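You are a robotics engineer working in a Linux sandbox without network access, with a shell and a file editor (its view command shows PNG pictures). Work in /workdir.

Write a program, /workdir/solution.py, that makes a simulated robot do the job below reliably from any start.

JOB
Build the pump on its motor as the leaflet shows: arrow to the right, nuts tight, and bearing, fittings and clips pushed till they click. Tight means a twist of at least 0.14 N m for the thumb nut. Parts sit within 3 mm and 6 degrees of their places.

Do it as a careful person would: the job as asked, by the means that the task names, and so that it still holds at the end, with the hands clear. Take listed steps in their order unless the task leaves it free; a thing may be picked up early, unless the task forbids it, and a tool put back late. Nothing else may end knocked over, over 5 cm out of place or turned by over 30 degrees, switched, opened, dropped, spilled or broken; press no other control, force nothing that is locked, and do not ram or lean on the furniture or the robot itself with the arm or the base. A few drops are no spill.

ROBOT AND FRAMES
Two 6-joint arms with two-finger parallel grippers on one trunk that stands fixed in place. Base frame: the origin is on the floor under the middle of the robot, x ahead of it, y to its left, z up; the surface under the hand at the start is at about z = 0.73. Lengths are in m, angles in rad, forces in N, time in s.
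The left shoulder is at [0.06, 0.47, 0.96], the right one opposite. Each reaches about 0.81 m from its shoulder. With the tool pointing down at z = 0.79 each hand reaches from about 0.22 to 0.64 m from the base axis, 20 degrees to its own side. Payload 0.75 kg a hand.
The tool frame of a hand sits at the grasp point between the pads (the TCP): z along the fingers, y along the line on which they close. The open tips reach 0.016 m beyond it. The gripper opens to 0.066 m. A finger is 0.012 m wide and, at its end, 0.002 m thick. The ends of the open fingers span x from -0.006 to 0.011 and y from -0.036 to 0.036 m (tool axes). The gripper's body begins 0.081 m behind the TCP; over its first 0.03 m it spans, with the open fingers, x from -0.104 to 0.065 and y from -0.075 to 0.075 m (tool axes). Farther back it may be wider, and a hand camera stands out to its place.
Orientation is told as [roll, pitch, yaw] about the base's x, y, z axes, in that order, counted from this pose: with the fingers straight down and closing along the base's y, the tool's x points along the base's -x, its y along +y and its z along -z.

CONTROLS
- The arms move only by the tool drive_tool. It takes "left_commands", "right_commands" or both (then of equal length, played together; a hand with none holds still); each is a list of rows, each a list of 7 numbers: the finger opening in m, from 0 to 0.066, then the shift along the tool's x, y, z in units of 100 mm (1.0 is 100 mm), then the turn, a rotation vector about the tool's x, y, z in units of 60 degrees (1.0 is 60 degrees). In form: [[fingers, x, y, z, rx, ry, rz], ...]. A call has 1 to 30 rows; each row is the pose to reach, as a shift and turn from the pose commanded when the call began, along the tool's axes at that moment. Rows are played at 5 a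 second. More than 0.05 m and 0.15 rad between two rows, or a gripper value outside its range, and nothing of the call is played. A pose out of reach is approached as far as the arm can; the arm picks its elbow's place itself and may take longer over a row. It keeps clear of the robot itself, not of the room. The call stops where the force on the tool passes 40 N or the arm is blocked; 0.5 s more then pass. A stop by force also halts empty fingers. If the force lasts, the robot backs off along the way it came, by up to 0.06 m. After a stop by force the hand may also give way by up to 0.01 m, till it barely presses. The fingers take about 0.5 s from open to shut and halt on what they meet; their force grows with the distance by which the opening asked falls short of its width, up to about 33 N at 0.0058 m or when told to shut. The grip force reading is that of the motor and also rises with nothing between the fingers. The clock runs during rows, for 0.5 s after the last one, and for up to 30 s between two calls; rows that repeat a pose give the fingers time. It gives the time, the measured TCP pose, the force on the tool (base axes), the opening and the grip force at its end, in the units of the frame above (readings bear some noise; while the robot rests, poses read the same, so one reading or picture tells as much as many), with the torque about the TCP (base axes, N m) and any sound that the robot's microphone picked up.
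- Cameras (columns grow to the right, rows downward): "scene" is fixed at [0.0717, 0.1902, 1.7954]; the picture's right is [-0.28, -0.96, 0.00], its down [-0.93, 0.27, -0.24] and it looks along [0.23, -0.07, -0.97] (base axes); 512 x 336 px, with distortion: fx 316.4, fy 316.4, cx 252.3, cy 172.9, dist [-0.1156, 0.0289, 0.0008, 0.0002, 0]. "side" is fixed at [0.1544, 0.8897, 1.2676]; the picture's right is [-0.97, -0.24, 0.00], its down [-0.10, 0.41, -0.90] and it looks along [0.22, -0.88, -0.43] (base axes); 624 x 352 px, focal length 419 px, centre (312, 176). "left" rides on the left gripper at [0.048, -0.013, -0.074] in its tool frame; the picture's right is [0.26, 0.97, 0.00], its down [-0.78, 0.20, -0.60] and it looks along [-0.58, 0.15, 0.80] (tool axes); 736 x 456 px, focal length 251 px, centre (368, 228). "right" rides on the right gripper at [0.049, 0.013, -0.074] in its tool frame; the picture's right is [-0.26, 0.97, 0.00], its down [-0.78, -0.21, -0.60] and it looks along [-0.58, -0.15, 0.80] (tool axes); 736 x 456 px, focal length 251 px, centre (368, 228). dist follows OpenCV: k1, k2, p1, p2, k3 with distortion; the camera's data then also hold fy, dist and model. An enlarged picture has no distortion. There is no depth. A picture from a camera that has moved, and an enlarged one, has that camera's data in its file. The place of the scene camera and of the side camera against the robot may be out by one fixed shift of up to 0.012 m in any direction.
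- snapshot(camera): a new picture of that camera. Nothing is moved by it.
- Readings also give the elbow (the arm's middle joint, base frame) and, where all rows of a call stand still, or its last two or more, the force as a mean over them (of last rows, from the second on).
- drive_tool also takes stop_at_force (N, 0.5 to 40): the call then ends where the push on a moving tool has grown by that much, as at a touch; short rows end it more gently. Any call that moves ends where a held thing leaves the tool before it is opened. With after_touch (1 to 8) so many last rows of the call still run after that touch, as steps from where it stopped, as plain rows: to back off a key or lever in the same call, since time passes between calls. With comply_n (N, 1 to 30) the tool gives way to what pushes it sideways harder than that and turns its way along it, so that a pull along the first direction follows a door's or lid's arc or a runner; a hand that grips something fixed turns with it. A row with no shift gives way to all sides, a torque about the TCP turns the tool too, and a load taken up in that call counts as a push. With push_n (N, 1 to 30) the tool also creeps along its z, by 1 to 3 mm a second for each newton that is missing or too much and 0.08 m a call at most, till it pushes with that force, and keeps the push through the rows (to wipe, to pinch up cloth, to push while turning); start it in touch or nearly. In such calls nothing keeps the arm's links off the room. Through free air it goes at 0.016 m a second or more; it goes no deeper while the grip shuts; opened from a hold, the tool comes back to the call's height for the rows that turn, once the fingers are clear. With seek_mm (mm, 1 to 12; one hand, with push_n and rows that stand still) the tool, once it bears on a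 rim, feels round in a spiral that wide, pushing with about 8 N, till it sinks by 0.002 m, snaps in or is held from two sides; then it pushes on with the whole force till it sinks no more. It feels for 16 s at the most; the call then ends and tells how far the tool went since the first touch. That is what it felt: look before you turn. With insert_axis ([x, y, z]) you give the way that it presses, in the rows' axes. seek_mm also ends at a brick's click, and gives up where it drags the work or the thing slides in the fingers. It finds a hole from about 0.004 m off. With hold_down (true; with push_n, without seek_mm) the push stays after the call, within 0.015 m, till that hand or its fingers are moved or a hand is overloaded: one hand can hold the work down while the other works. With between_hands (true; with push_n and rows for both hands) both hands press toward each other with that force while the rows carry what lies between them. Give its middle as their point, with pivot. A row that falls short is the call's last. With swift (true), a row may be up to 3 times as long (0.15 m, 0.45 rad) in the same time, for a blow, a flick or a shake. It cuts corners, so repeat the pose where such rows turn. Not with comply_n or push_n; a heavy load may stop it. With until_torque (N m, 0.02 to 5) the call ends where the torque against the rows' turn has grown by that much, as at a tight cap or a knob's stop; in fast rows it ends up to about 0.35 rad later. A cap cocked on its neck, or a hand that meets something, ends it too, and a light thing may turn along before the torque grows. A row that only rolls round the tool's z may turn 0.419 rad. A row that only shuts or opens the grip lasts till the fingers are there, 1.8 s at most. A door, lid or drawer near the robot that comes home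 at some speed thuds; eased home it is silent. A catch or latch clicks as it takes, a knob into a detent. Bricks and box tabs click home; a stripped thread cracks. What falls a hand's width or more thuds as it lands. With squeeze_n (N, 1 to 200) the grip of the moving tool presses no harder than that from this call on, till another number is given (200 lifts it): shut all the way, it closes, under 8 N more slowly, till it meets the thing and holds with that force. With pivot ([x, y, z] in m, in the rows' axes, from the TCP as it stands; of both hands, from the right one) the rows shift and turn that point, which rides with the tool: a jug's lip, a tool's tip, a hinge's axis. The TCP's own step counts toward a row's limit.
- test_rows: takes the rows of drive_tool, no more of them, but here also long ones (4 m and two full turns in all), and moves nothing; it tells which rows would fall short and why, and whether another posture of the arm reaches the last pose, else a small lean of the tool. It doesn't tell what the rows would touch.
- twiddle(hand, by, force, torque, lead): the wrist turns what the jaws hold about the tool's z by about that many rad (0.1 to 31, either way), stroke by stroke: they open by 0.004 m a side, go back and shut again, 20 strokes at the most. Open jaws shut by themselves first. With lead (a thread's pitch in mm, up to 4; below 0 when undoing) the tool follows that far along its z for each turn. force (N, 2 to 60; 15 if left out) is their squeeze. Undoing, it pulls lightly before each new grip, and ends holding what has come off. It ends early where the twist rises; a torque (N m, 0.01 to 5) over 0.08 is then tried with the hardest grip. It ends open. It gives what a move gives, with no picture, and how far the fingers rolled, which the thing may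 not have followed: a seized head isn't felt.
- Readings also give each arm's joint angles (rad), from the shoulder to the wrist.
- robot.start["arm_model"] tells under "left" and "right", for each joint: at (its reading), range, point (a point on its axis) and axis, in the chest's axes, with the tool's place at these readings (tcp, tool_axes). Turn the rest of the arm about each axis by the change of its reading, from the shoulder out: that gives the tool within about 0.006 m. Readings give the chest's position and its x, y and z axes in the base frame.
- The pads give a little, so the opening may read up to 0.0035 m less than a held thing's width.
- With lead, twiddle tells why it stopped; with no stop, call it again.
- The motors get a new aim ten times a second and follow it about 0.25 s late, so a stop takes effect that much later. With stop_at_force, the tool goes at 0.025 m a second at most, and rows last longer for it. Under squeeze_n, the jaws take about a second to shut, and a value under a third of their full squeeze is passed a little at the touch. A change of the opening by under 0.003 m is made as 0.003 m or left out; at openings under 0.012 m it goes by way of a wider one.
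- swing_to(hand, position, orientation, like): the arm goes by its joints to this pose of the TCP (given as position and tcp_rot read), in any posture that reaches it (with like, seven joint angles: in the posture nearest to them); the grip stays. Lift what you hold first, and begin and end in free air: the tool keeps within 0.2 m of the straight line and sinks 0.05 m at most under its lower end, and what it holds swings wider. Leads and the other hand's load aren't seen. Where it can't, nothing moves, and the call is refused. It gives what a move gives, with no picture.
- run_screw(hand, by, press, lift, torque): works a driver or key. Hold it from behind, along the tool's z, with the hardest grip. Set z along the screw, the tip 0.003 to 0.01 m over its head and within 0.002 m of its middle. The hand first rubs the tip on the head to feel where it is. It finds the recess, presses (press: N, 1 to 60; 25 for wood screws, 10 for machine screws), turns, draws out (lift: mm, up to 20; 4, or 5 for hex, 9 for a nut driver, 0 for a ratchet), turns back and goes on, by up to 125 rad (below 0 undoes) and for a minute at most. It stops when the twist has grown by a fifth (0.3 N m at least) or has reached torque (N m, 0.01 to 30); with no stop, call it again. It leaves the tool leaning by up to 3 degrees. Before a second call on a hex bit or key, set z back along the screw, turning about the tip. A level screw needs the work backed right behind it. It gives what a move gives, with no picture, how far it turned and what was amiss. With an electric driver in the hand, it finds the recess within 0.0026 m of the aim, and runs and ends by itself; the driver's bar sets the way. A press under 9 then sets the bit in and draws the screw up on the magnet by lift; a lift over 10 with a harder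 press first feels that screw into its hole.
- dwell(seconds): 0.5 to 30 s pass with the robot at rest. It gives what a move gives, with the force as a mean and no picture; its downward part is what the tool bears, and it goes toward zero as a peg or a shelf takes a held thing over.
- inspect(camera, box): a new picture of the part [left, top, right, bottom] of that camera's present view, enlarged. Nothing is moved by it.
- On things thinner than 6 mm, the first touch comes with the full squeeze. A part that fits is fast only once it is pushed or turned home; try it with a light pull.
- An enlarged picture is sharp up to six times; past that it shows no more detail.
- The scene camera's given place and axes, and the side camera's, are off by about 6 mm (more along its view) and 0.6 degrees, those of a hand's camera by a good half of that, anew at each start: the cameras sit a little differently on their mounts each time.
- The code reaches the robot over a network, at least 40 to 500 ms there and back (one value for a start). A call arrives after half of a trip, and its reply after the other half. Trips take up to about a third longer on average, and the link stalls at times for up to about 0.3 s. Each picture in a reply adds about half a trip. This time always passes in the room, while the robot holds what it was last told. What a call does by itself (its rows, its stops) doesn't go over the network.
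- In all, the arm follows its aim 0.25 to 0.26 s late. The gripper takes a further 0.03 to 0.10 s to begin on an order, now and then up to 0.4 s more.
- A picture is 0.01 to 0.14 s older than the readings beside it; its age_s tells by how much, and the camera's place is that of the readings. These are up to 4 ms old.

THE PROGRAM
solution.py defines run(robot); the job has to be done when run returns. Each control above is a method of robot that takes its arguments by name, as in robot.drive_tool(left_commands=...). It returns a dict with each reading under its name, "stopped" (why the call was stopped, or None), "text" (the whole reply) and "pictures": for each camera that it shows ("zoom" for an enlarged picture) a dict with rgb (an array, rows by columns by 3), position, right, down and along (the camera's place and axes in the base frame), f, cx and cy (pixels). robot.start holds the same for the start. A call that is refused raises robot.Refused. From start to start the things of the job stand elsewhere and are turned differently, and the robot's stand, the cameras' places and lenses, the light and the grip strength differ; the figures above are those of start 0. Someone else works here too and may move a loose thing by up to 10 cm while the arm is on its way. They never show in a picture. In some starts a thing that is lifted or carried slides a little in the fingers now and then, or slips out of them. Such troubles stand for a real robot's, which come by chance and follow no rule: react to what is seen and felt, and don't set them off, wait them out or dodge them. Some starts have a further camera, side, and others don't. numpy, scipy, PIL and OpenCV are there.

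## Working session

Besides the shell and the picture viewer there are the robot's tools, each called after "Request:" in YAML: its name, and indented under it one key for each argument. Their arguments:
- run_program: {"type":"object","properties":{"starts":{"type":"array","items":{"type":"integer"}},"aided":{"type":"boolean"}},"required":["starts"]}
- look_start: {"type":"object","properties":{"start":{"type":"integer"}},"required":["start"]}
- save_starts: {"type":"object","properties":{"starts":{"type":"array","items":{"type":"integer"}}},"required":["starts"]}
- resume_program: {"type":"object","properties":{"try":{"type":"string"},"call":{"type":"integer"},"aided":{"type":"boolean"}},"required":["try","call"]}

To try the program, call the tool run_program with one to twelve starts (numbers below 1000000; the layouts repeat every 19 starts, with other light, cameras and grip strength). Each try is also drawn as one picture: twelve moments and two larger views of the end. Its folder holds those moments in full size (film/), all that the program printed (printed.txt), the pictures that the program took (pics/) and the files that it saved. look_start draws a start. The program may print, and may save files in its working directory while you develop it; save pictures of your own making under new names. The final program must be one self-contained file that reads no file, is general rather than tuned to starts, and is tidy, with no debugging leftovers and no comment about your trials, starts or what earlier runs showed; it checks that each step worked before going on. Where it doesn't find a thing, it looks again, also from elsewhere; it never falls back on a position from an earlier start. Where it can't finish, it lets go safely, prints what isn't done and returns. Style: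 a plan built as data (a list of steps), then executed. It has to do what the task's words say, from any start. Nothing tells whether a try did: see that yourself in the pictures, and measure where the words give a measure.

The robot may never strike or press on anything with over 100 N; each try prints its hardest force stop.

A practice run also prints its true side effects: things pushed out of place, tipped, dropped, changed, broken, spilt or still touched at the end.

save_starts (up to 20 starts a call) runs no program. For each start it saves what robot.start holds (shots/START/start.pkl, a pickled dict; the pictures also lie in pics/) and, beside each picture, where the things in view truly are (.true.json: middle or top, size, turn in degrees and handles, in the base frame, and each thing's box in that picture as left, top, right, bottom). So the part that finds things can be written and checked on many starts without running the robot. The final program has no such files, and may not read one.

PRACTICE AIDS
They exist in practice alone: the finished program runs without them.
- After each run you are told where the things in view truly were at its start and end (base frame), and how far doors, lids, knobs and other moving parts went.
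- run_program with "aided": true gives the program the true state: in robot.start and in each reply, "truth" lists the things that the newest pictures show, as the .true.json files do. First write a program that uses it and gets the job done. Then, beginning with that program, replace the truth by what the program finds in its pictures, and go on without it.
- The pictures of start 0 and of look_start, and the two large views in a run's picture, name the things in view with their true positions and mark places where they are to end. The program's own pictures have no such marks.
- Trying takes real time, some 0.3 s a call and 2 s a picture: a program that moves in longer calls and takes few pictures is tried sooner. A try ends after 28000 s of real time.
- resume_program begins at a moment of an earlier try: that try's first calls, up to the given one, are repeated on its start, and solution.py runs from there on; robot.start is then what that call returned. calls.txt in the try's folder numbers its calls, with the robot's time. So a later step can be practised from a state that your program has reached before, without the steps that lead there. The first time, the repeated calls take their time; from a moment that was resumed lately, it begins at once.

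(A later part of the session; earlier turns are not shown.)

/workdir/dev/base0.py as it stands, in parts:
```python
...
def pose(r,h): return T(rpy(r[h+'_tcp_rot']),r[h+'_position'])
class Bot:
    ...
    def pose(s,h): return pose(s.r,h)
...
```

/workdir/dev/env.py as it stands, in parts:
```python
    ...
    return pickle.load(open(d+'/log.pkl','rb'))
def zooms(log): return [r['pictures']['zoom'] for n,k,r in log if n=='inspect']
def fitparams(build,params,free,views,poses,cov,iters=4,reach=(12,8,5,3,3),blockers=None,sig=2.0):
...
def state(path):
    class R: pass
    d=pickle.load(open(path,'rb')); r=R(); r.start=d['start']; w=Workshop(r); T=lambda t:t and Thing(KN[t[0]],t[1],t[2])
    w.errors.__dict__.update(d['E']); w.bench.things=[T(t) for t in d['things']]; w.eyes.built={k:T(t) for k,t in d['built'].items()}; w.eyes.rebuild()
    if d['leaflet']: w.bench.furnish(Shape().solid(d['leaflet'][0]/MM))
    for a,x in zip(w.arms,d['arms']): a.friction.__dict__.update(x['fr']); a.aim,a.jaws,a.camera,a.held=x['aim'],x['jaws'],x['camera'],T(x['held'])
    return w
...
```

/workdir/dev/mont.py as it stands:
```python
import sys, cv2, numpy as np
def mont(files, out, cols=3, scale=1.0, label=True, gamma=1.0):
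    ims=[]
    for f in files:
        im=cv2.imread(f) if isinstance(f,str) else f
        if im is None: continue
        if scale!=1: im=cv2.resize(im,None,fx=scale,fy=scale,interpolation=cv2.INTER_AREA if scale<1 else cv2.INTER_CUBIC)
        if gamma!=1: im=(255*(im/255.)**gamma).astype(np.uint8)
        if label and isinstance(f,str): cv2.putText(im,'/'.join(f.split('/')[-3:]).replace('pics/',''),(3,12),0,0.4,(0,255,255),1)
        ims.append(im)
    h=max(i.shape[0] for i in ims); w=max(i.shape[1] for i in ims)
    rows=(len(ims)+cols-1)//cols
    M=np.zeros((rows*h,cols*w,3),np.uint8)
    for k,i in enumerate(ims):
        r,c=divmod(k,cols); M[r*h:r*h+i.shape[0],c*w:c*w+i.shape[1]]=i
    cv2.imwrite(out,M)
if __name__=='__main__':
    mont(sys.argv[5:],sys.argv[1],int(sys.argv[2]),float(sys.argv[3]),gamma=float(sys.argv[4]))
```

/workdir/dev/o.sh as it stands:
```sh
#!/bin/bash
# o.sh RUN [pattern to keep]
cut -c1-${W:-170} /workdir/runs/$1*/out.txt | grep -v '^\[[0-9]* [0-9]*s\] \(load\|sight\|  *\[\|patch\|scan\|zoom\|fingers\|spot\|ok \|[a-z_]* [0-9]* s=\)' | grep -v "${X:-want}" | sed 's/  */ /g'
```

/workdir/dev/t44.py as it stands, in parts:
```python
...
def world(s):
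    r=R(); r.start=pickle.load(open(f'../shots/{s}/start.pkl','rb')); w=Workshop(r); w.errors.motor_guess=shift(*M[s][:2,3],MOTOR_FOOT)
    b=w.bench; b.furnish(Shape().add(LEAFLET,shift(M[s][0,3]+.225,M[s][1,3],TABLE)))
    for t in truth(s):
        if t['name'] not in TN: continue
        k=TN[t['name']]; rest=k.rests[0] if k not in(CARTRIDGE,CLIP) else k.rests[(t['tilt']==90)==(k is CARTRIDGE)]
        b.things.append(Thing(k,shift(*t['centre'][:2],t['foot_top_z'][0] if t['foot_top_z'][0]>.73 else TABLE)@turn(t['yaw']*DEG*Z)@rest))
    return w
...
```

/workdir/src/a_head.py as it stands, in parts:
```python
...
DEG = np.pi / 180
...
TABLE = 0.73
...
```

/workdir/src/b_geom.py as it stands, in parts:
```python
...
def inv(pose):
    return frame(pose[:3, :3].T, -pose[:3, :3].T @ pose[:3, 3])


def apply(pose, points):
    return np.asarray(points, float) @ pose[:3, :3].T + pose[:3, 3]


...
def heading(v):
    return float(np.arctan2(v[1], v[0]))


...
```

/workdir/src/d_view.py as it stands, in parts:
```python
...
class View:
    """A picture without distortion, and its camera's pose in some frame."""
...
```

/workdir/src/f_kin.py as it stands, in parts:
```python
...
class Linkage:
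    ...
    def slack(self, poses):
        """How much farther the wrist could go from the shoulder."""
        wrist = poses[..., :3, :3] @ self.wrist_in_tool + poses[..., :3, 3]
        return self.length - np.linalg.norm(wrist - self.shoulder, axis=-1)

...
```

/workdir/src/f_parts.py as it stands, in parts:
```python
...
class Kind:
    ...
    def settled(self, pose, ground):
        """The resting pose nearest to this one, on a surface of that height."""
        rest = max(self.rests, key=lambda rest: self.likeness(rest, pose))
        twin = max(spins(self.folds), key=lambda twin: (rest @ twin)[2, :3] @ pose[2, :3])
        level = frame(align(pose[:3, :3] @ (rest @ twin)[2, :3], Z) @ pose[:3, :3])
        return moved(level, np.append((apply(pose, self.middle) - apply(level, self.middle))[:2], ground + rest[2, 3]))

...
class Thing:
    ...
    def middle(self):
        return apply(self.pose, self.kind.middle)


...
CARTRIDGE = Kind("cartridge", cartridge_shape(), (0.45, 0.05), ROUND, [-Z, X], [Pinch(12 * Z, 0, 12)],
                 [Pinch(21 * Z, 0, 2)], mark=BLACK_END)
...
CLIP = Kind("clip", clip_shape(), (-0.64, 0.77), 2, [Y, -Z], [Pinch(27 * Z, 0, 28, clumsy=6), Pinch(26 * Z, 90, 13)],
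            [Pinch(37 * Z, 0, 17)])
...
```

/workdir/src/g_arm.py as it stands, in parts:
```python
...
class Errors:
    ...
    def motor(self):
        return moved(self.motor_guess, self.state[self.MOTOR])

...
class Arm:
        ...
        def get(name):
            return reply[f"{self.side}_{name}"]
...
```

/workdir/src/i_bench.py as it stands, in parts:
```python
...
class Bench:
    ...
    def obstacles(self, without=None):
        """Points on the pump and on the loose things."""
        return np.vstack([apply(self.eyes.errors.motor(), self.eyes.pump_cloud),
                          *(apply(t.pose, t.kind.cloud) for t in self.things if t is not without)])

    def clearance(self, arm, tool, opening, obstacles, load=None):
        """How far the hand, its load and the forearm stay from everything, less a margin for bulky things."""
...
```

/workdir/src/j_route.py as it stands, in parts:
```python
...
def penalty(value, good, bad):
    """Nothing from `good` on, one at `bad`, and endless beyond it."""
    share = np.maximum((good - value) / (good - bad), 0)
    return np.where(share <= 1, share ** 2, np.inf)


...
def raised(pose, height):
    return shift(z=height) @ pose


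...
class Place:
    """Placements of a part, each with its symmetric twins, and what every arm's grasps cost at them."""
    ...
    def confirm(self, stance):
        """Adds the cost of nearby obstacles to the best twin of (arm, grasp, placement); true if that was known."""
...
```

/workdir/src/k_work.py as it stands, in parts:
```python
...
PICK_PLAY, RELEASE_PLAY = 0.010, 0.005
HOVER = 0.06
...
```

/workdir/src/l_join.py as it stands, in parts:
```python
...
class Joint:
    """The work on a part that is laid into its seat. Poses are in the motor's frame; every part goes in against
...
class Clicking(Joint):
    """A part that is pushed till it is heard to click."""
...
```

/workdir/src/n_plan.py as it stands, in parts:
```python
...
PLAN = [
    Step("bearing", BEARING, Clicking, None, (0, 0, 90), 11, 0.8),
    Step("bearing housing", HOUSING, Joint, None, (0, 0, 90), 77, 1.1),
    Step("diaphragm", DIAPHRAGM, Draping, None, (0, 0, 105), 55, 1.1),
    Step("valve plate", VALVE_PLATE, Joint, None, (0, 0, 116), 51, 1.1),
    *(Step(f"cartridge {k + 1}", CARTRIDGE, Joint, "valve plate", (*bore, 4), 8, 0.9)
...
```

```bash
cd /workdir; X='SAVED\| miss\| grip\| held' W=200 dev/o.sh 035 | sed 's/(\[0.4[0-9]*, 0.09[0-9]*, 0.87[0-9]*\], [-0-9.]*, [0-9]*), //' | head -150
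```

```text
[422 0s] STEP fitting 1
[422 0s] LEG fitting left 98 True 0.73 [412.12 518.12 743.65] [461.38 115.76 874.45]
[439 34s] J [ 0.3 -1.5 23.3 0.3 0.3 -0.3] F [-1. 1. -1.] [([0.462, 0.069, 0.874], 2.0, 89)]
[441 36s] J [-0.5 0.1 15.8 -0.1 -0. 0.1] F [ 0. -0. -0.] [([0.461, 0.077, 0.875], 3.0, 89)]
[443 42s] J [-0.3 -1. 6.3 -0.5 0. 0.1] F [ 1. -0. 0.] [([0.46, 0.086, 0.875], 3.0, 89)]
[445 53s] J [ 0.5 -0.8 0.9 -0.5 0. 0.1] F [ 2. -3. 2.] [([0.461, 0.092, 0.875], 2.0, 89)]
[446 62s] BEND [-31. 4. 10. -21. 5. -0.] tau [-3.08 0.14 0.64 -1.2 0.54 -0.05] F [-2.1 -5.8 -0.1] [-0.1 0.06 0.04]
[447 63s] J [ 0.1 -0.2 0.6 0.5 -1. 0.9] F [-2. -6. -0.] [([0.461, 0.093, 0.875], -1.0, 90)]
[447 63s] lean 3 0.09995316753755609 [25.75 -0.07 12.08]
[448 70s] BEND [-61. 8. 12. -38. 16. -1.] tau [-5.34 -1.04 0.79 -2.18 1.35 -0.11] F [ -2.6 -11.1 -3. ] [-0.32 0.09 0.08]
[449 71s] J [-0.1 0.2 0.4 2.5 -2.4 2.9] F [ -3. -11. -3.] [([0.46, 0.093, 0.874], -7.0, 92)]
[449 71s] lean 6 -0.2900153498999526 [25.77 -0.19 12.18]
[450 81s] BEND [-86. 8. 21. -54. 16. -4.] tau [-7.61 0.9 2.44 -2.98 1.97 -0.28] F [ -4.1 -15.7 0.2] [-0.38 0.17 0.23]
[451 83s] J [ 0.4 0.3 0.2 2.1 -4.4 5.2] F [ -4. -16. 0.] [([0.459, 0.093, 0.874], -8.0, 92)]
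[451 83s] lean 9 -0.47974969415854807 [25.41 -0.47 13.89]
[452 95s] BEND [-111. 11. 23. -69. 22. -2.] tau [-9.83 0.19 2.28 -3.7 2.35 -0.37] F [ -7. -18.7 -1.4] [-0.49 0.1 0.28]
[453 98s] J [ 0.5 -0.1 0.5 -2.3 -5.7 6.8] F [ -7. -19. -1.] [([0.459, 0.093, 0.876], -2.0, 89)]
[453 98s] lean 12 -0.3938581877753295 [23.75 -1.6 17.44]
[454 107s] ROBOT drive_tool stopped in row 5 (left hand): the arm was blocked; the commanded pose is now the measured one []
[454 107s] BEND [ 0. 0. -0. -0. -0. 0.] tau [-11.55 -0.81 2.09 -3.58 2.67 -0.12] F [ -8. -21.7 -2.9] [ 0.03 -0.05 0.13]
[455 109s] J [-0.3 1.3 1.4 -0.1 -7.5 10.5] F [ -8. -22. -3.] [([0.457, 0.092, 0.875], -4.0, 89)]
[455 109s] lean 15 -1.2515574064283734 [22.27 -2.36 18.57]
[458 116s] CHECK fitting 1 [-0.14 -0.68 2.74 1.73 0.26 0.78]
[458 116s] PUSH right -22.5 0.017
[464 132s] ROBOT drive_tool None [('heard', 'thud')]
[465 133s] tip [-1.01 -3.56 2.21]
[467 135s] tip [-1.73 0.03 2.9 ]
[469 138s] tip [0.78 2.82 2.67]
[471 140s] tip [-1.3 -0.33 1.91]
[474 144s] read [ 30.57 -10.36 -31.37]
[475 145s] pushed 10 [-0.49 -0.06 -1.5 ] [ 30.85 -10.78 -31.64]
[475 145s] BEND [ -0. -15. -9. 2. 1. 2.] tau [-0.22 -1.04 -0.69 0.21 0.05 0. ] F [-0.5 -0.1 -1.5] [-0.04 -0.02 -0.04]
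[484 162s] SETBACK the fitting 1 isn't seen in its place
[486 163s] LEG fitting left 98 True 0.74 [ 330.62 -130.82 743.47] [461.36 115.61 874.44]
[502 188s] J [ 2.3 -1.1 23. 0.4 0.3 -0.3] F [-2. 1. -1.] [([0.463, 0.07, 0.874], -179.0, 90)]
[504 192s] J [-0.4 -1.6 17.3 -0. 0.1 0.2] F [ 2. -2. 0.] [([0.46, 0.076, 0.873], -178.0, 89)]
[506 194s] J [-0.5 0.5 14.2 -0. -0. -0.1] F [ 1. -1. 0.] [([0.46, 0.079, 0.875], -178.0, 89)]
[508 202s] J [-0.4 0.8 4.8 0.2 -0.4 0.1] F [ 1. 0. -1.] [([0.46, 0.088, 0.876], -179.0, 89)]
[510 213s] J [-0.3 -0.1 0.9 -1.1 -0. 0.1] F [ 1. -4. 0.] [([0.46, 0.092, 0.875], -178.0, 89)]
[511 221s] BEND [-30. 4. 5. -26. 12. -0.] tau [-3.08 0.76 2.24 -1.19 1.66 -0.06] F [ 2. -9.7 0.2] [-0.1 0.04 0.05]
[512 223s] J [-0.6 -0.7 0.7 -0.4 -0.8 0.8] F [ 2. -10. 0.] [([0.459, 0.093, 0.875], 180.0, 90)]
[512 223s] lean 3 0.04919537143604227 [25.12 -0.09 12.19]
[513 231s] BEND [-60. 7. 12. -41. 19. -0.] tau [-5.37 1.16 2.65 -2.12 1.92 -0.14] F [ -0.7 -13.1 0.7] [-0.28 0.09 0.11]
[514 234s] J [ 0.1 -0.5 0.6 1.6 -2.6 2.9] F [ -1. -13. 1.] [([0.459, 0.093, 0.874], 174.0, 92)]
[514 234s] lean 6 -0.33410615573517977 [25.07 -0.06 12.3 ]
[515 242s] BEND [-86. 13. 16. -55. 21. 1.] tau [-7.85 1.31 2.77 -3.01 2.07 -0.23] F [ -4.2 -16.1 0.9] [-0.41 0.12 0.17]
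[516 243s] J [ 0.1 0.9 0.3 2.6 -4.3 5.5] F [ -4. -16. 1.] [([0.458, 0.093, 0.874], 172.0, 92)]
[516 243s] lean 9 -0.5610535323827069 [24.8 -0.5 13.23]
[517 250s] ROBOT drive_tool None [('heard', 'snap')]
[517 250s] BEND [-106. 13. 18. -70. 30. -11.] tau [-9.59 -0.15 2.79 -3.82 2.88 -0.53] F [ -4.5 -20.9 -2.3] [-0.55 0.25 0.45]
[518 251s] J [-0. -0.9 -0.1 -1.1 -1.4 6.7] F [ -4. -21. -2.] [([0.46, 0.094, 0.875], 178.0, 90)]
[518 251s] lean 12 0.9143114419349361 [22.49 -2.99 16.38]
[519 254s] ROBOT drive_tool stopped in row 5 (left hand): the arm was blocked; the commanded pose is now the measured one []
[519 254s] BEND [ 0. 0. 0. 0. -0. -0.] tau [-11.79 -1.68 2.28 -4.08 3.04 -0.39] F [ -6.2 -24.9 -4.5] [0.05 0.32 0.49]
[520 255s] J [ 0.6 -0.6 -0.2 0.3 -2.2 9.5] F [ -6. -25. -4.] [([0.459, 0.094, 0.875], 177.0, 91)]
[520 255s] lean 15 -0.28106959200236564 [22.52 -3.56 17.52]
[523 262s] CHECK fitting 1 [-0.39 -0.41 -0.34 0.24 -1.02 3.97]
[524 262s] STEP fitting 2
[524 262s] LEG fitting right -90 False 3.72 [ 471.28 -142.29 740.1 ] [264.88 127.5 742. ]
[541 294s] LEG fitting left -90 True 0.64 [244.15 114.67 743.05] [461.49 175.7 874.73]
[556 325s] J [ 2.1 0.9 25.9 0.1 -0.3 -0. ] F [ 2. -0. 0.] [([0.462, 0.232, 0.873], -179.0, 90), ([0.459, 0.094, 0.875], -180.0, 90)]
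[558 328s] J [ 0.4 -0.2 15.9 -0.1 0. 0.1] F [ 0. -1. 0.] [([0.461, 0.223, 0.874], -180.0, 90), ([0.459, 0.094, 0.875], -180.0, 90)]
[560 335s] J [0.1 1.1 4.8 0.3 0. 0.2] F [ 1. -1. 1.] [([0.461, 0.211, 0.874], -179.0, 90), ([0.459, 0.093, 0.875], -179.0, 89)]
[562 346s] J [ 0.2 1. 1.1 0.5 -0.2 0.1] F [ 0. -0. 1.] [([0.461, 0.208, 0.874], -179.0, 89), ([0.461, 0.092, 0.875], -179.0, 90)]
[565 352s] CHECK fitting 2 [-0.19 -0.01 1.98 -2.02 -2.78 0.34]
[565 352s] PUSH left -22.5 0.017
[570 360s] tip [ 0.94 -0. 2.59]
[573 376s] read [ 3.5 -3.77 -5.74]
[574 378s] pushed 10 [-1.74 13.84 -1.24] [ 3.22 -4. -5.53]
[574 378s] BEND [62. -8. -2. 29. 4. 1.] tau [ 4.82 -0.96 -1.65 1.43 0.58 -0.02] F [-1.7 13.8 -1.2] [ 0.13 0.03 -0.05]
[577 391s] CHECK fitting 2 [-0.45 0.33 2.63 -1.41 -2.94 -1.34]
[577 391s] SETBACK the fitting 2 doesn't click
[579 392s] CHECK fitting 2 [-0.5 0.38 2.62 -1.33 -2.93 -1.4 ]
[579 392s] PUSH left -22.5 0.017
[584 400s] tip [ 0.1 -0.23 3.24]
[587 416s] read [ 3.43 -3.46 -5.91]
[588 417s] pushed 10 [-2.04 15.37 -1.21] [ 3.05 -3.23 -5.88]
[588 417s] BEND [63. -8. -4. 26. 4. 1.] tau [ 5.32 -0.96 -1.78 1.55 0.68 0.03] F [-2. 15.4 -1.2] [ 0.15 -0.02 -0.05]
[589 427s] ROBOT drive_tool None [('heard', 'snap')]
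[589 427s] read [ 3.49 -2.9 -6.28]
[592 440s] CHECK fitting 2 [-0.94 0.56 1.12 -0.05 -0.28 -2.41]
[593 440s] STEP clip 1
[593 441s] LEG clip right 52 False 5.02 [ 247.73 -125.46 737.17] [283.5 -43.5 730. ]
[615 482s] LEG clip left 0 True 1.17 [284.57 -42.65 748.68] [461.22 105.67 865.61]
[636 520s] J [ 1.7 3.3 37. 0.6 1.1 0.4] F [ 3. -4. 0.] [([0.463, 0.113, 0.919], 91.0, 1)]
[638 523s] J [-0.6 1.1 45.8 -0. 0. 0. ] F [-1. 1. -1.] [([0.46, 0.111, 0.928], 90.0, 1)]
[640 527s] J [-0.9 0.5 17.2 0.2 0.3 0.3] F [-0. 0. -1.] [([0.46, 0.11, 0.899], 90.0, 1)]
[642 530s] J [ 0.8 0.3 19. 0. -0.1 -0.2] F [-0. 1. -1.] [([0.462, 0.11, 0.901], 90.0, 1)]
[644 533s] J [ 0. -0.2 17.5 -0.1 0. -0.1] F [ 2. -1. 1.] [([0.461, 0.109, 0.9], 90.0, 1)]
[646 538s] J [-1. 0.8 9.5 0.2 0.1 0.2] F [-2. 1. -1.] [([0.46, 0.11, 0.892], 90.0, 1)]
[648 549s] J [-0.1 -0.5 0.5 -0.2 0.1 -0.1] F [0. 1. 2.] [([0.461, 0.11, 0.883], 90.0, 1)]
[649 557s] BEND [-0. 21. 9. 0. -4. 0.] tau [ 0. 1.98 0.91 0.07 -0.15 -0.02] F [-0.7 0.6 3.6] [-0.04 -0.04 0.01]
[650 559s] J [-0.9 0.2 -0.2 -0.1 0.3 -0. ] F [-1. 1. 4.] [([0.46, 0.11, 0.883], 90.0, 1)]
[650 559s] lean 3 0.6174531261015657 [ 3.02 -1.16 43.57]
[651 570s] BEND [-0. 29. 12. 1. 5. 0.] tau [ 0.13 5.92 3.89 0.3 0.62 -0.02] F [ 2.6 -2. 10.6] [-0.01 0.01 0.02]
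[652 572s] J [-0.4 0.1 -0.4 -0.2 0.1 0. ] F [ 3. -2. 11.] [([0.46, 0.11, 0.882], 90.0, 1)]
[652 572s] lean 6 0.8014264627617272 [ 2.97 -1.13 43.64]
[653 579s] BEND [-0. 33. 20. 1. -3. 0.] tau [-0.07 6.35 3.7 0.23 0.21 0.01] F [ 0.8 -0.8 11.6] [-0.03 0.01 -0.01]
[654 581s] J [-0.6 0.3 -0.7 -0.2 0.2 0.1] F [ 1. -1. 12.] [([0.459, 0.11, 0.882], 90.0, 1)]
[654 581s] lean 9 1.1238954584289784 [ 3. -1.17 43.53]
[655 588s] BEND [-1. 40. 24. -1. -1. 0.] tau [0.08 7.54 4.62 0.35 0.48 0.03] F [ 2. -1.5 13.6] [-0.04 0. -0.03]
[656 589s] J [-0.6 0.1 -1. -0.3 0.3 0.2] F [ 2. -2. 14.] [([0.459, 0.11, 0.882], 90.0, 1)]
[656 589s] lean 12 1.481810985199661 [ 2.99 -1.16 43.55]
[657 598s] BEND [-1. 47. 24. -1. 3. 0.] tau [0.01 9.17 5.56 0.29 0.53 0.02] F [ 2.1 -1.8 16.6] [-0.11 0.06 -0.02]
[658 599s] J [-0.5 0.3 -2.2 -0.4 0.3 0.2] F [ 2. -2. 17.] [([0.459, 0.11, 0.882], 90.0, 1)]
[658 599s] lean 15 2.6002896006608114 [ 2.99 -1.13 43.59]
[659 607s] ROBOT drive_tool None [('heard', 'snap')]
[659 607s] BEND [-1. 52. 28. 0. 7. 0.] tau [-0.29 10.89 6.89 0.22 0.82 -0.06] F [ 3.2 -3.7 19.8] [-0.03 0.18 0.07]
[660 609s] J [-1.8 0.1 -4. -0.3 3.3 0.8] F [ 3. -4. 20.] [([0.46, 0.11, 0.881], 90.0, 2)]
[660 609s] lean 18 4.03509506584612 [ 4.9 -0.84 43.94]
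[661 617s] BEND [-1. 65. 29. -5. 6. 0.] tau [-0.17 13.7 8.34 0.43 0.73 -0.04] F [ 3. -3.2 25. ] [0.01 0.15 0.05]
[662 618s] J [-2.5 -0.2 -3.6 -0.6 5.3 0.8] F [ 3. -3. 25.] [([0.46, 0.11, 0.881], 90.0, 2)]
[662 618s] lean 21 3.6839345201418054 [ 5.7 -0.79 43.86]
[663 626s] BEND [-1. 66. 38. -5. 3. 0.] tau [-0.54 14.22 8.34 0.26 0.48 -0.02] F [ 1.4 -2.7 26. ] [-0.06 0.17 0.03]
[664 627s] J [-2.3 -0.2 -3.9 -0.8 5.4 0.9] F [ 1. -3. 26.] [([0.46, 0.11, 0.881], 90.0, 2)]
[664 627s] lean 24 4.023348061434075 [ 5.84 -0.81 43.82]
[665 635s] BEND [-5. 75. 40. -3. 3. -0.] tau [-0.49 14.66 8.73 0.32 0.59 -0.07] F [ 1.9 -3.1 26.9] [-0.04 0.18 0.08]
[666 636s] J [-1.7 -0.3 -3.6 -0.5 3.1 -0.1] F [ 2. -3. 27.] [([0.46, 0.11, 0.881], 90.0, 2)]
[666 636s] lean 27 4.084968716676787 [ 5.03 -0.72 43.41]
[670 648s] CHECK clip 1 [-0.1 0.39 -2.03 -1.09 1.13 0.21]
[671 649s] STEP clip 2
[671 649s] SETBACK there is no way to take the clip
[672 650s] SETBACK there is no way to take the clip
[673 650s] FAILED there is no way to take the clip
```

```bash
cd /workdir; X='SAVED' W=150 dev/o.sh 031_start4 | sed -n '/STEP cartridge 1/,/STEP cartridge 2/p' | head -60; cat > dev/t45.py <<'EOF'
from env import *
w=state('../runs/035_start2/state_clip_1.pkl'); j=Clicking(w,PLAN[16]); b=w.bench
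th=[t for t in b.things if t.kind is CLIP]; print([(t.middle(),t.pose[:3,:3]) for t in th])
src=Place(b,w.arms,CLIP,[CLIP.settled(t.pose,TABLE) for t in th],HOVER*Z,PICK_PLAY,th)
seat=Place(b,w.arms,CLIP,w.errors.motor()@j.places,j.lead*Z,RELEASE_PLAY,final=True)
for name,P in (('src',src),('seat',seat)):
    for a,g,m in np.argwhere(np.isfinite(P.best)):
        c=P.best[a,g,m]
        while not P.confirm((a,g,m)): pass
        if c<5: print(name,a,CLIP.grasps[g].width,round(CLIP.grasps[g].lean/DEG),round(c,2),round(P.best[a,g,m],2))
EOF
cd dev; python3 t45.py
```

```text
[260 429s] STEP cartridge 1
[260 430s] LEG cartridge left 45 True 2.57 [333.03 114.61 738.62] [530.53 0.27 852.41]
[266 441s] mark cartridge 0.79 0.0
[268 443s] mark cartridge 0.91 0.0
[268 443s] miss [19.9 -0.36 16.55]
[270 446s] mark cartridge 0.71 -0.48
[270 446s] miss [0.69 1.12 0.26]
[271 447s] grip 0.0103 33.0
[273 451s] held [-0.17 -0.93 -0.16 -0.4 -1.32 0.38] [ 0.5 0.2 0.11 -0.42 -1.4 0.4 ]
[278 470s] ROBOT drive_tool None [('heard', 'thud, thud')]
[279 473s] LEG cartridge left 45 True 2.7 [444.41 158.78 738.61] [530.53 0.27 852.41]
[285 485s] mark cartridge 0.85 0.0
[287 488s] mark cartridge 0.89 0.0
[287 488s] miss [19.91 0.61 18.64]
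[289 490s] mark cartridge 0.59 0.0
[289 490s] miss [ 1.48 -0.88 -0.66]
[290 492s] grip 0.0106 33.0
[292 495s] held [-0.43 0.85 0.12 0.15 -1.4 -0.15] [ 1.1 -0.05 -0.6 0.21 -1.06 -0.2 ]
[297 508s] LEG cartridge left 45 True 2.7 [252.58 103.51 737. ] [530.53 0.27 852.41]
[303 519s] SETBACK the cartridge isn't where it was
[304 520s] LEG cartridge left 45 True 2.58 [432.12 126.53 738.73] [530.51 0.27 852.61]
[308 526s] mark cartridge 0.96 0.0
[310 528s] mark cartridge 0.99 0.0
[310 528s] miss [18.12 0.7 18.7 ]
[312 531s] mark cartridge 0.83 0.0
[312 531s] miss [-0.02 0.48 1.31]
[314 532s] mark cartridge 0.81 -0.29
[314 532s] miss [-1.73 0.06 -0.12]
[316 534s] mark cartridge 0.81 0.0
[316 534s] miss [-0.46 -1.24 1.77]
[317 536s] grip 0.0105 32.6
[319 539s] held [-0.1 1.08 -0.18 0.38 -1.03 -0.36] [-0.61 -0.21 1.63 0.53 -1.37 -0.52]
[322 553s] J [ 0.3 2. 51.3 0.6 -0.4 0. ] F [1. 1. 0.]
[324 557s] J [-0.2 0.8 10.6 0.7 -0. -0. ] F [ 0. -1. -1.]
[326 563s] J [ 0. 0.8 1.9 0.5 -0. 0. ] F [-1. 1. -1.]
[328 570s] J [-0.5 -0.3 1.1 0.8 0.2 0. ] F [-1. 1. 3.]
[331 576s] CHECK cartridge 1 [ 0.85 -0.43 0.34 1.4 0.06 0. ]
[332 577s] STEP cartridge 2
[(array([ 0.567, -0.017,  0.736]), array([[-0.974,  0.002,  0.225],
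       [-0.225, -0.007, -0.974],
       [-0.   , -1.   ,  0.007]]))]
seat 0 0.013000000000000001 -90 4.6 inf
seat 0 0.013000000000000001 -82 4.06 inf
seat 0 0.013000000000000001 -75 3.54 inf
seat 0 0.013000000000000001 -68 3.03 inf
seat 0 0.013000000000000001 -60 2.53 inf
seat 0 0.013000000000000001 -52 2.04 inf
seat 0 0.013000000000000001 -45 1.59 inf
seat 0 0.013000000000000001 -38 1.21 inf
seat 0 0.013000000000000001 -30 0.91 2.66
seat 0 0.013000000000000001 -22 0.68 2.14
seat 0 0.013000000000000001 -15 0.4 1.77
seat 0 0.013000000000000001 -7 0.24 1.37
seat 0 0.013000000000000001 0 0.13 0.94
seat 0 0.013000000000000001 7 0.06 1.24
seat 0 0.013000000000000001 15 0.03 1.24
seat 0 0.013000000000000001 22 0.04 1.43
seat 0 0.013000000000000001 30 0.11 1.76
seat 0 0.013000000000000001 38 0.25 2.19
seat 0 0.013000000000000001 45 0.48 inf
seat 0 0.013000000000000001 52 0.78 inf
seat 0 0.013000000000000001 60 1.12 inf
seat 0 0.013000000000000001 68 1.47 inf
seat 0 0.013000000000000001 75 1.82 inf
seat 0 0.013000000000000001 82 2.27 inf
seat 0 0.013000000000000001 90 2.86 inf
```

```bash
cd /workdir/dev; cat > t46.py <<'EOF'
from env import *
ims=[]
for s in range(19):
    st=pickle.load(open(f'../shots/{s}/start.pkl','rb')); p=st['pictures']['scene']; v=View(p)
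    G=np.stack(np.meshgrid(np.arange(0.1,0.95,.004),np.arange(-.8,.8,.004),[TABLE],indexing='ij'),-1)[:,:,0]
    loc=apply(inv(v.pose),G.reshape(-1,3)); K=np.array([[p['f'],0,p['cx']],[0,p.get('fy',p['f']),p['cy']],[0,0,1]])
    px=cv2.projectPoints(loc,np.zeros(3),np.zeros(3),K,np.array(p.get('dist',[0]*5),float))[0].reshape(G.shape[:2]+(2,))
    im=cv2.remap(v.rgb,px.astype(np.float32),None,cv2.INTER_LINEAR)[::-1,::-1,::-1].copy(); im=(255*(im/255.)**.7).astype(np.uint8)
    for x in(.2,.3): r=im.shape[0]-1-int((x-.1)/.004); im[r,::6]=(0,255,0)
    cv2.putText(im,str(s),(3,15),0,.5,(0,255,255)); ims.append(im)
mont(ims,'m.png',4)
EOF
python3 t46.py
```

```text
(no output)
```

View /workdir/dev/m.png

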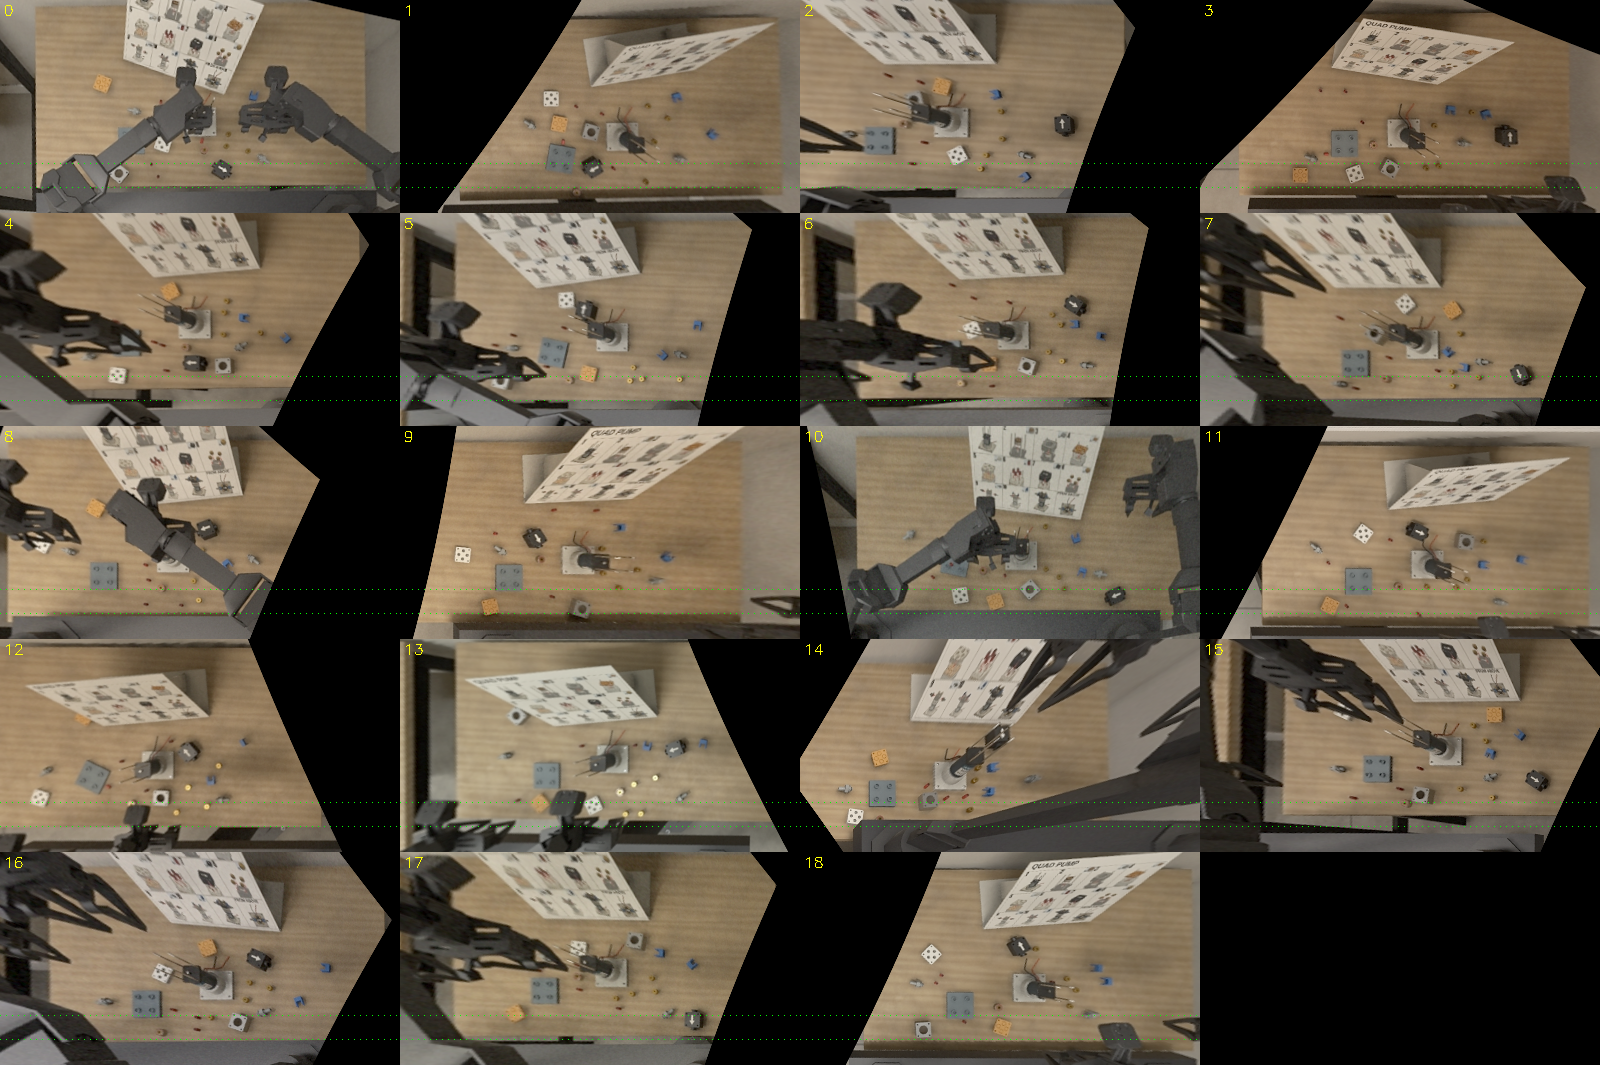

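```bash
cd /workdir/dev; cat > t45.py <<'EOF'
from env import *
w=state('../runs/031_start4/state_valve_plate.pkl'); b=w.bench
for k in (4,5,6,7):
  j=Joint(w,PLAN[k]); P=Place(b,w.arms,CARTRIDGE,w.errors.motor()@j.places,j.lead*Z,RELEASE_PLAY,final=True); out=[]; ob=b.obstacles()
  for a,g,m,s in np.argwhere(np.isfinite(P.cost)):
    T=P.tools[g,m,s]; arm=w.arms[a]; room=min(b.clearance(arm,T,o,ob) for o in(.017,.010))
    if room>-.002: out.append((round(P.cost[a,g,m,s]+2*min(penalty(room,.005,.0003),9),2),arm.side,round(CARTRIDGE.grasps[g].lean/DEG),round(heading(-T[:3,0])/DEG),round(room*1000,1),round(arm.linkage.slack(T)*1000),round(arm.linkage.slack(raised(T,j.lead))*1000)))
  print(k); [print('  ',*o) for o in sorted(out)[:6]]
EOF
python3 t45.py
```

```text
4
   2.16 left 45 -30 0.6 81 72
   2.89 left -38 150 0.6 63 53
   3.09 right 52 30 0.4 101 94
   3.12 left 52 -30 0.3 101 94
   3.48 right -45 -150 0.6 85 76
   3.52 left -45 150 0.5 85 76
5
   1.23 left 30 -15 1.5 44 32
   1.4 left 38 -15 1.3 66 55
   1.43 left 30 -30 1.1 57 44
   1.54 left 22 -30 1.5 31 18
   1.6 left 38 -30 1.0 81 70
   1.72 left 22 -15 1.8 22 9
6
   1.31 right 30 15 1.3 45 33
   1.73 right 22 15 1.8 22 9
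   1.78 right 38 15 0.8 66 55
   2.13 right -30 -165 1.3 49 37
   2.15 right -22 -165 1.8 26 14
   2.25 right 45 15 0.4 85 76
7
   1.17 right 30 75 1.5 46 34
   1.3 left 30 -75 1.3 46 34
   1.55 left 38 -75 1.1 68 57
   1.62 left 22 -75 1.9 23 10
   1.68 right 22 75 1.8 23 10
   1.74 right 38 75 0.8 68 57
```

```bash
cd /workdir; for r in 025 026 031 034 035; do for d in runs/$r*; do grep -B1 CHECK $d/out.txt | grep -v '^--' | paste - - | sed 's/.*sight [0-9]* \(s=[0-9.]* z=[0-9.]* n=[0-9]*\).*CHECK \([a-z ]*\).*/\2 \1/'; done; done | sort | awk '{k=$1; a[k]=a[k]" "$(NF-2)} END{for(k in a) print k,a[k]}' | sed 's/s=//g'
```

```text
clip  0.39 0.39 0.40 0.41 0.44 0.69 0.72
fitting  0.59 0.64 0.65 0.67 0.76 0.76 0.77 0.80
cartridge  0.54 0.68 0.71 0.72 0.73 0.73 0.74 0.76 0.78 0.79
bearing  0.82 0.87 0.89 0.81 0.85
valve  0.90 0.93
diaphragm  0.83 0.94
cover  0.68
```

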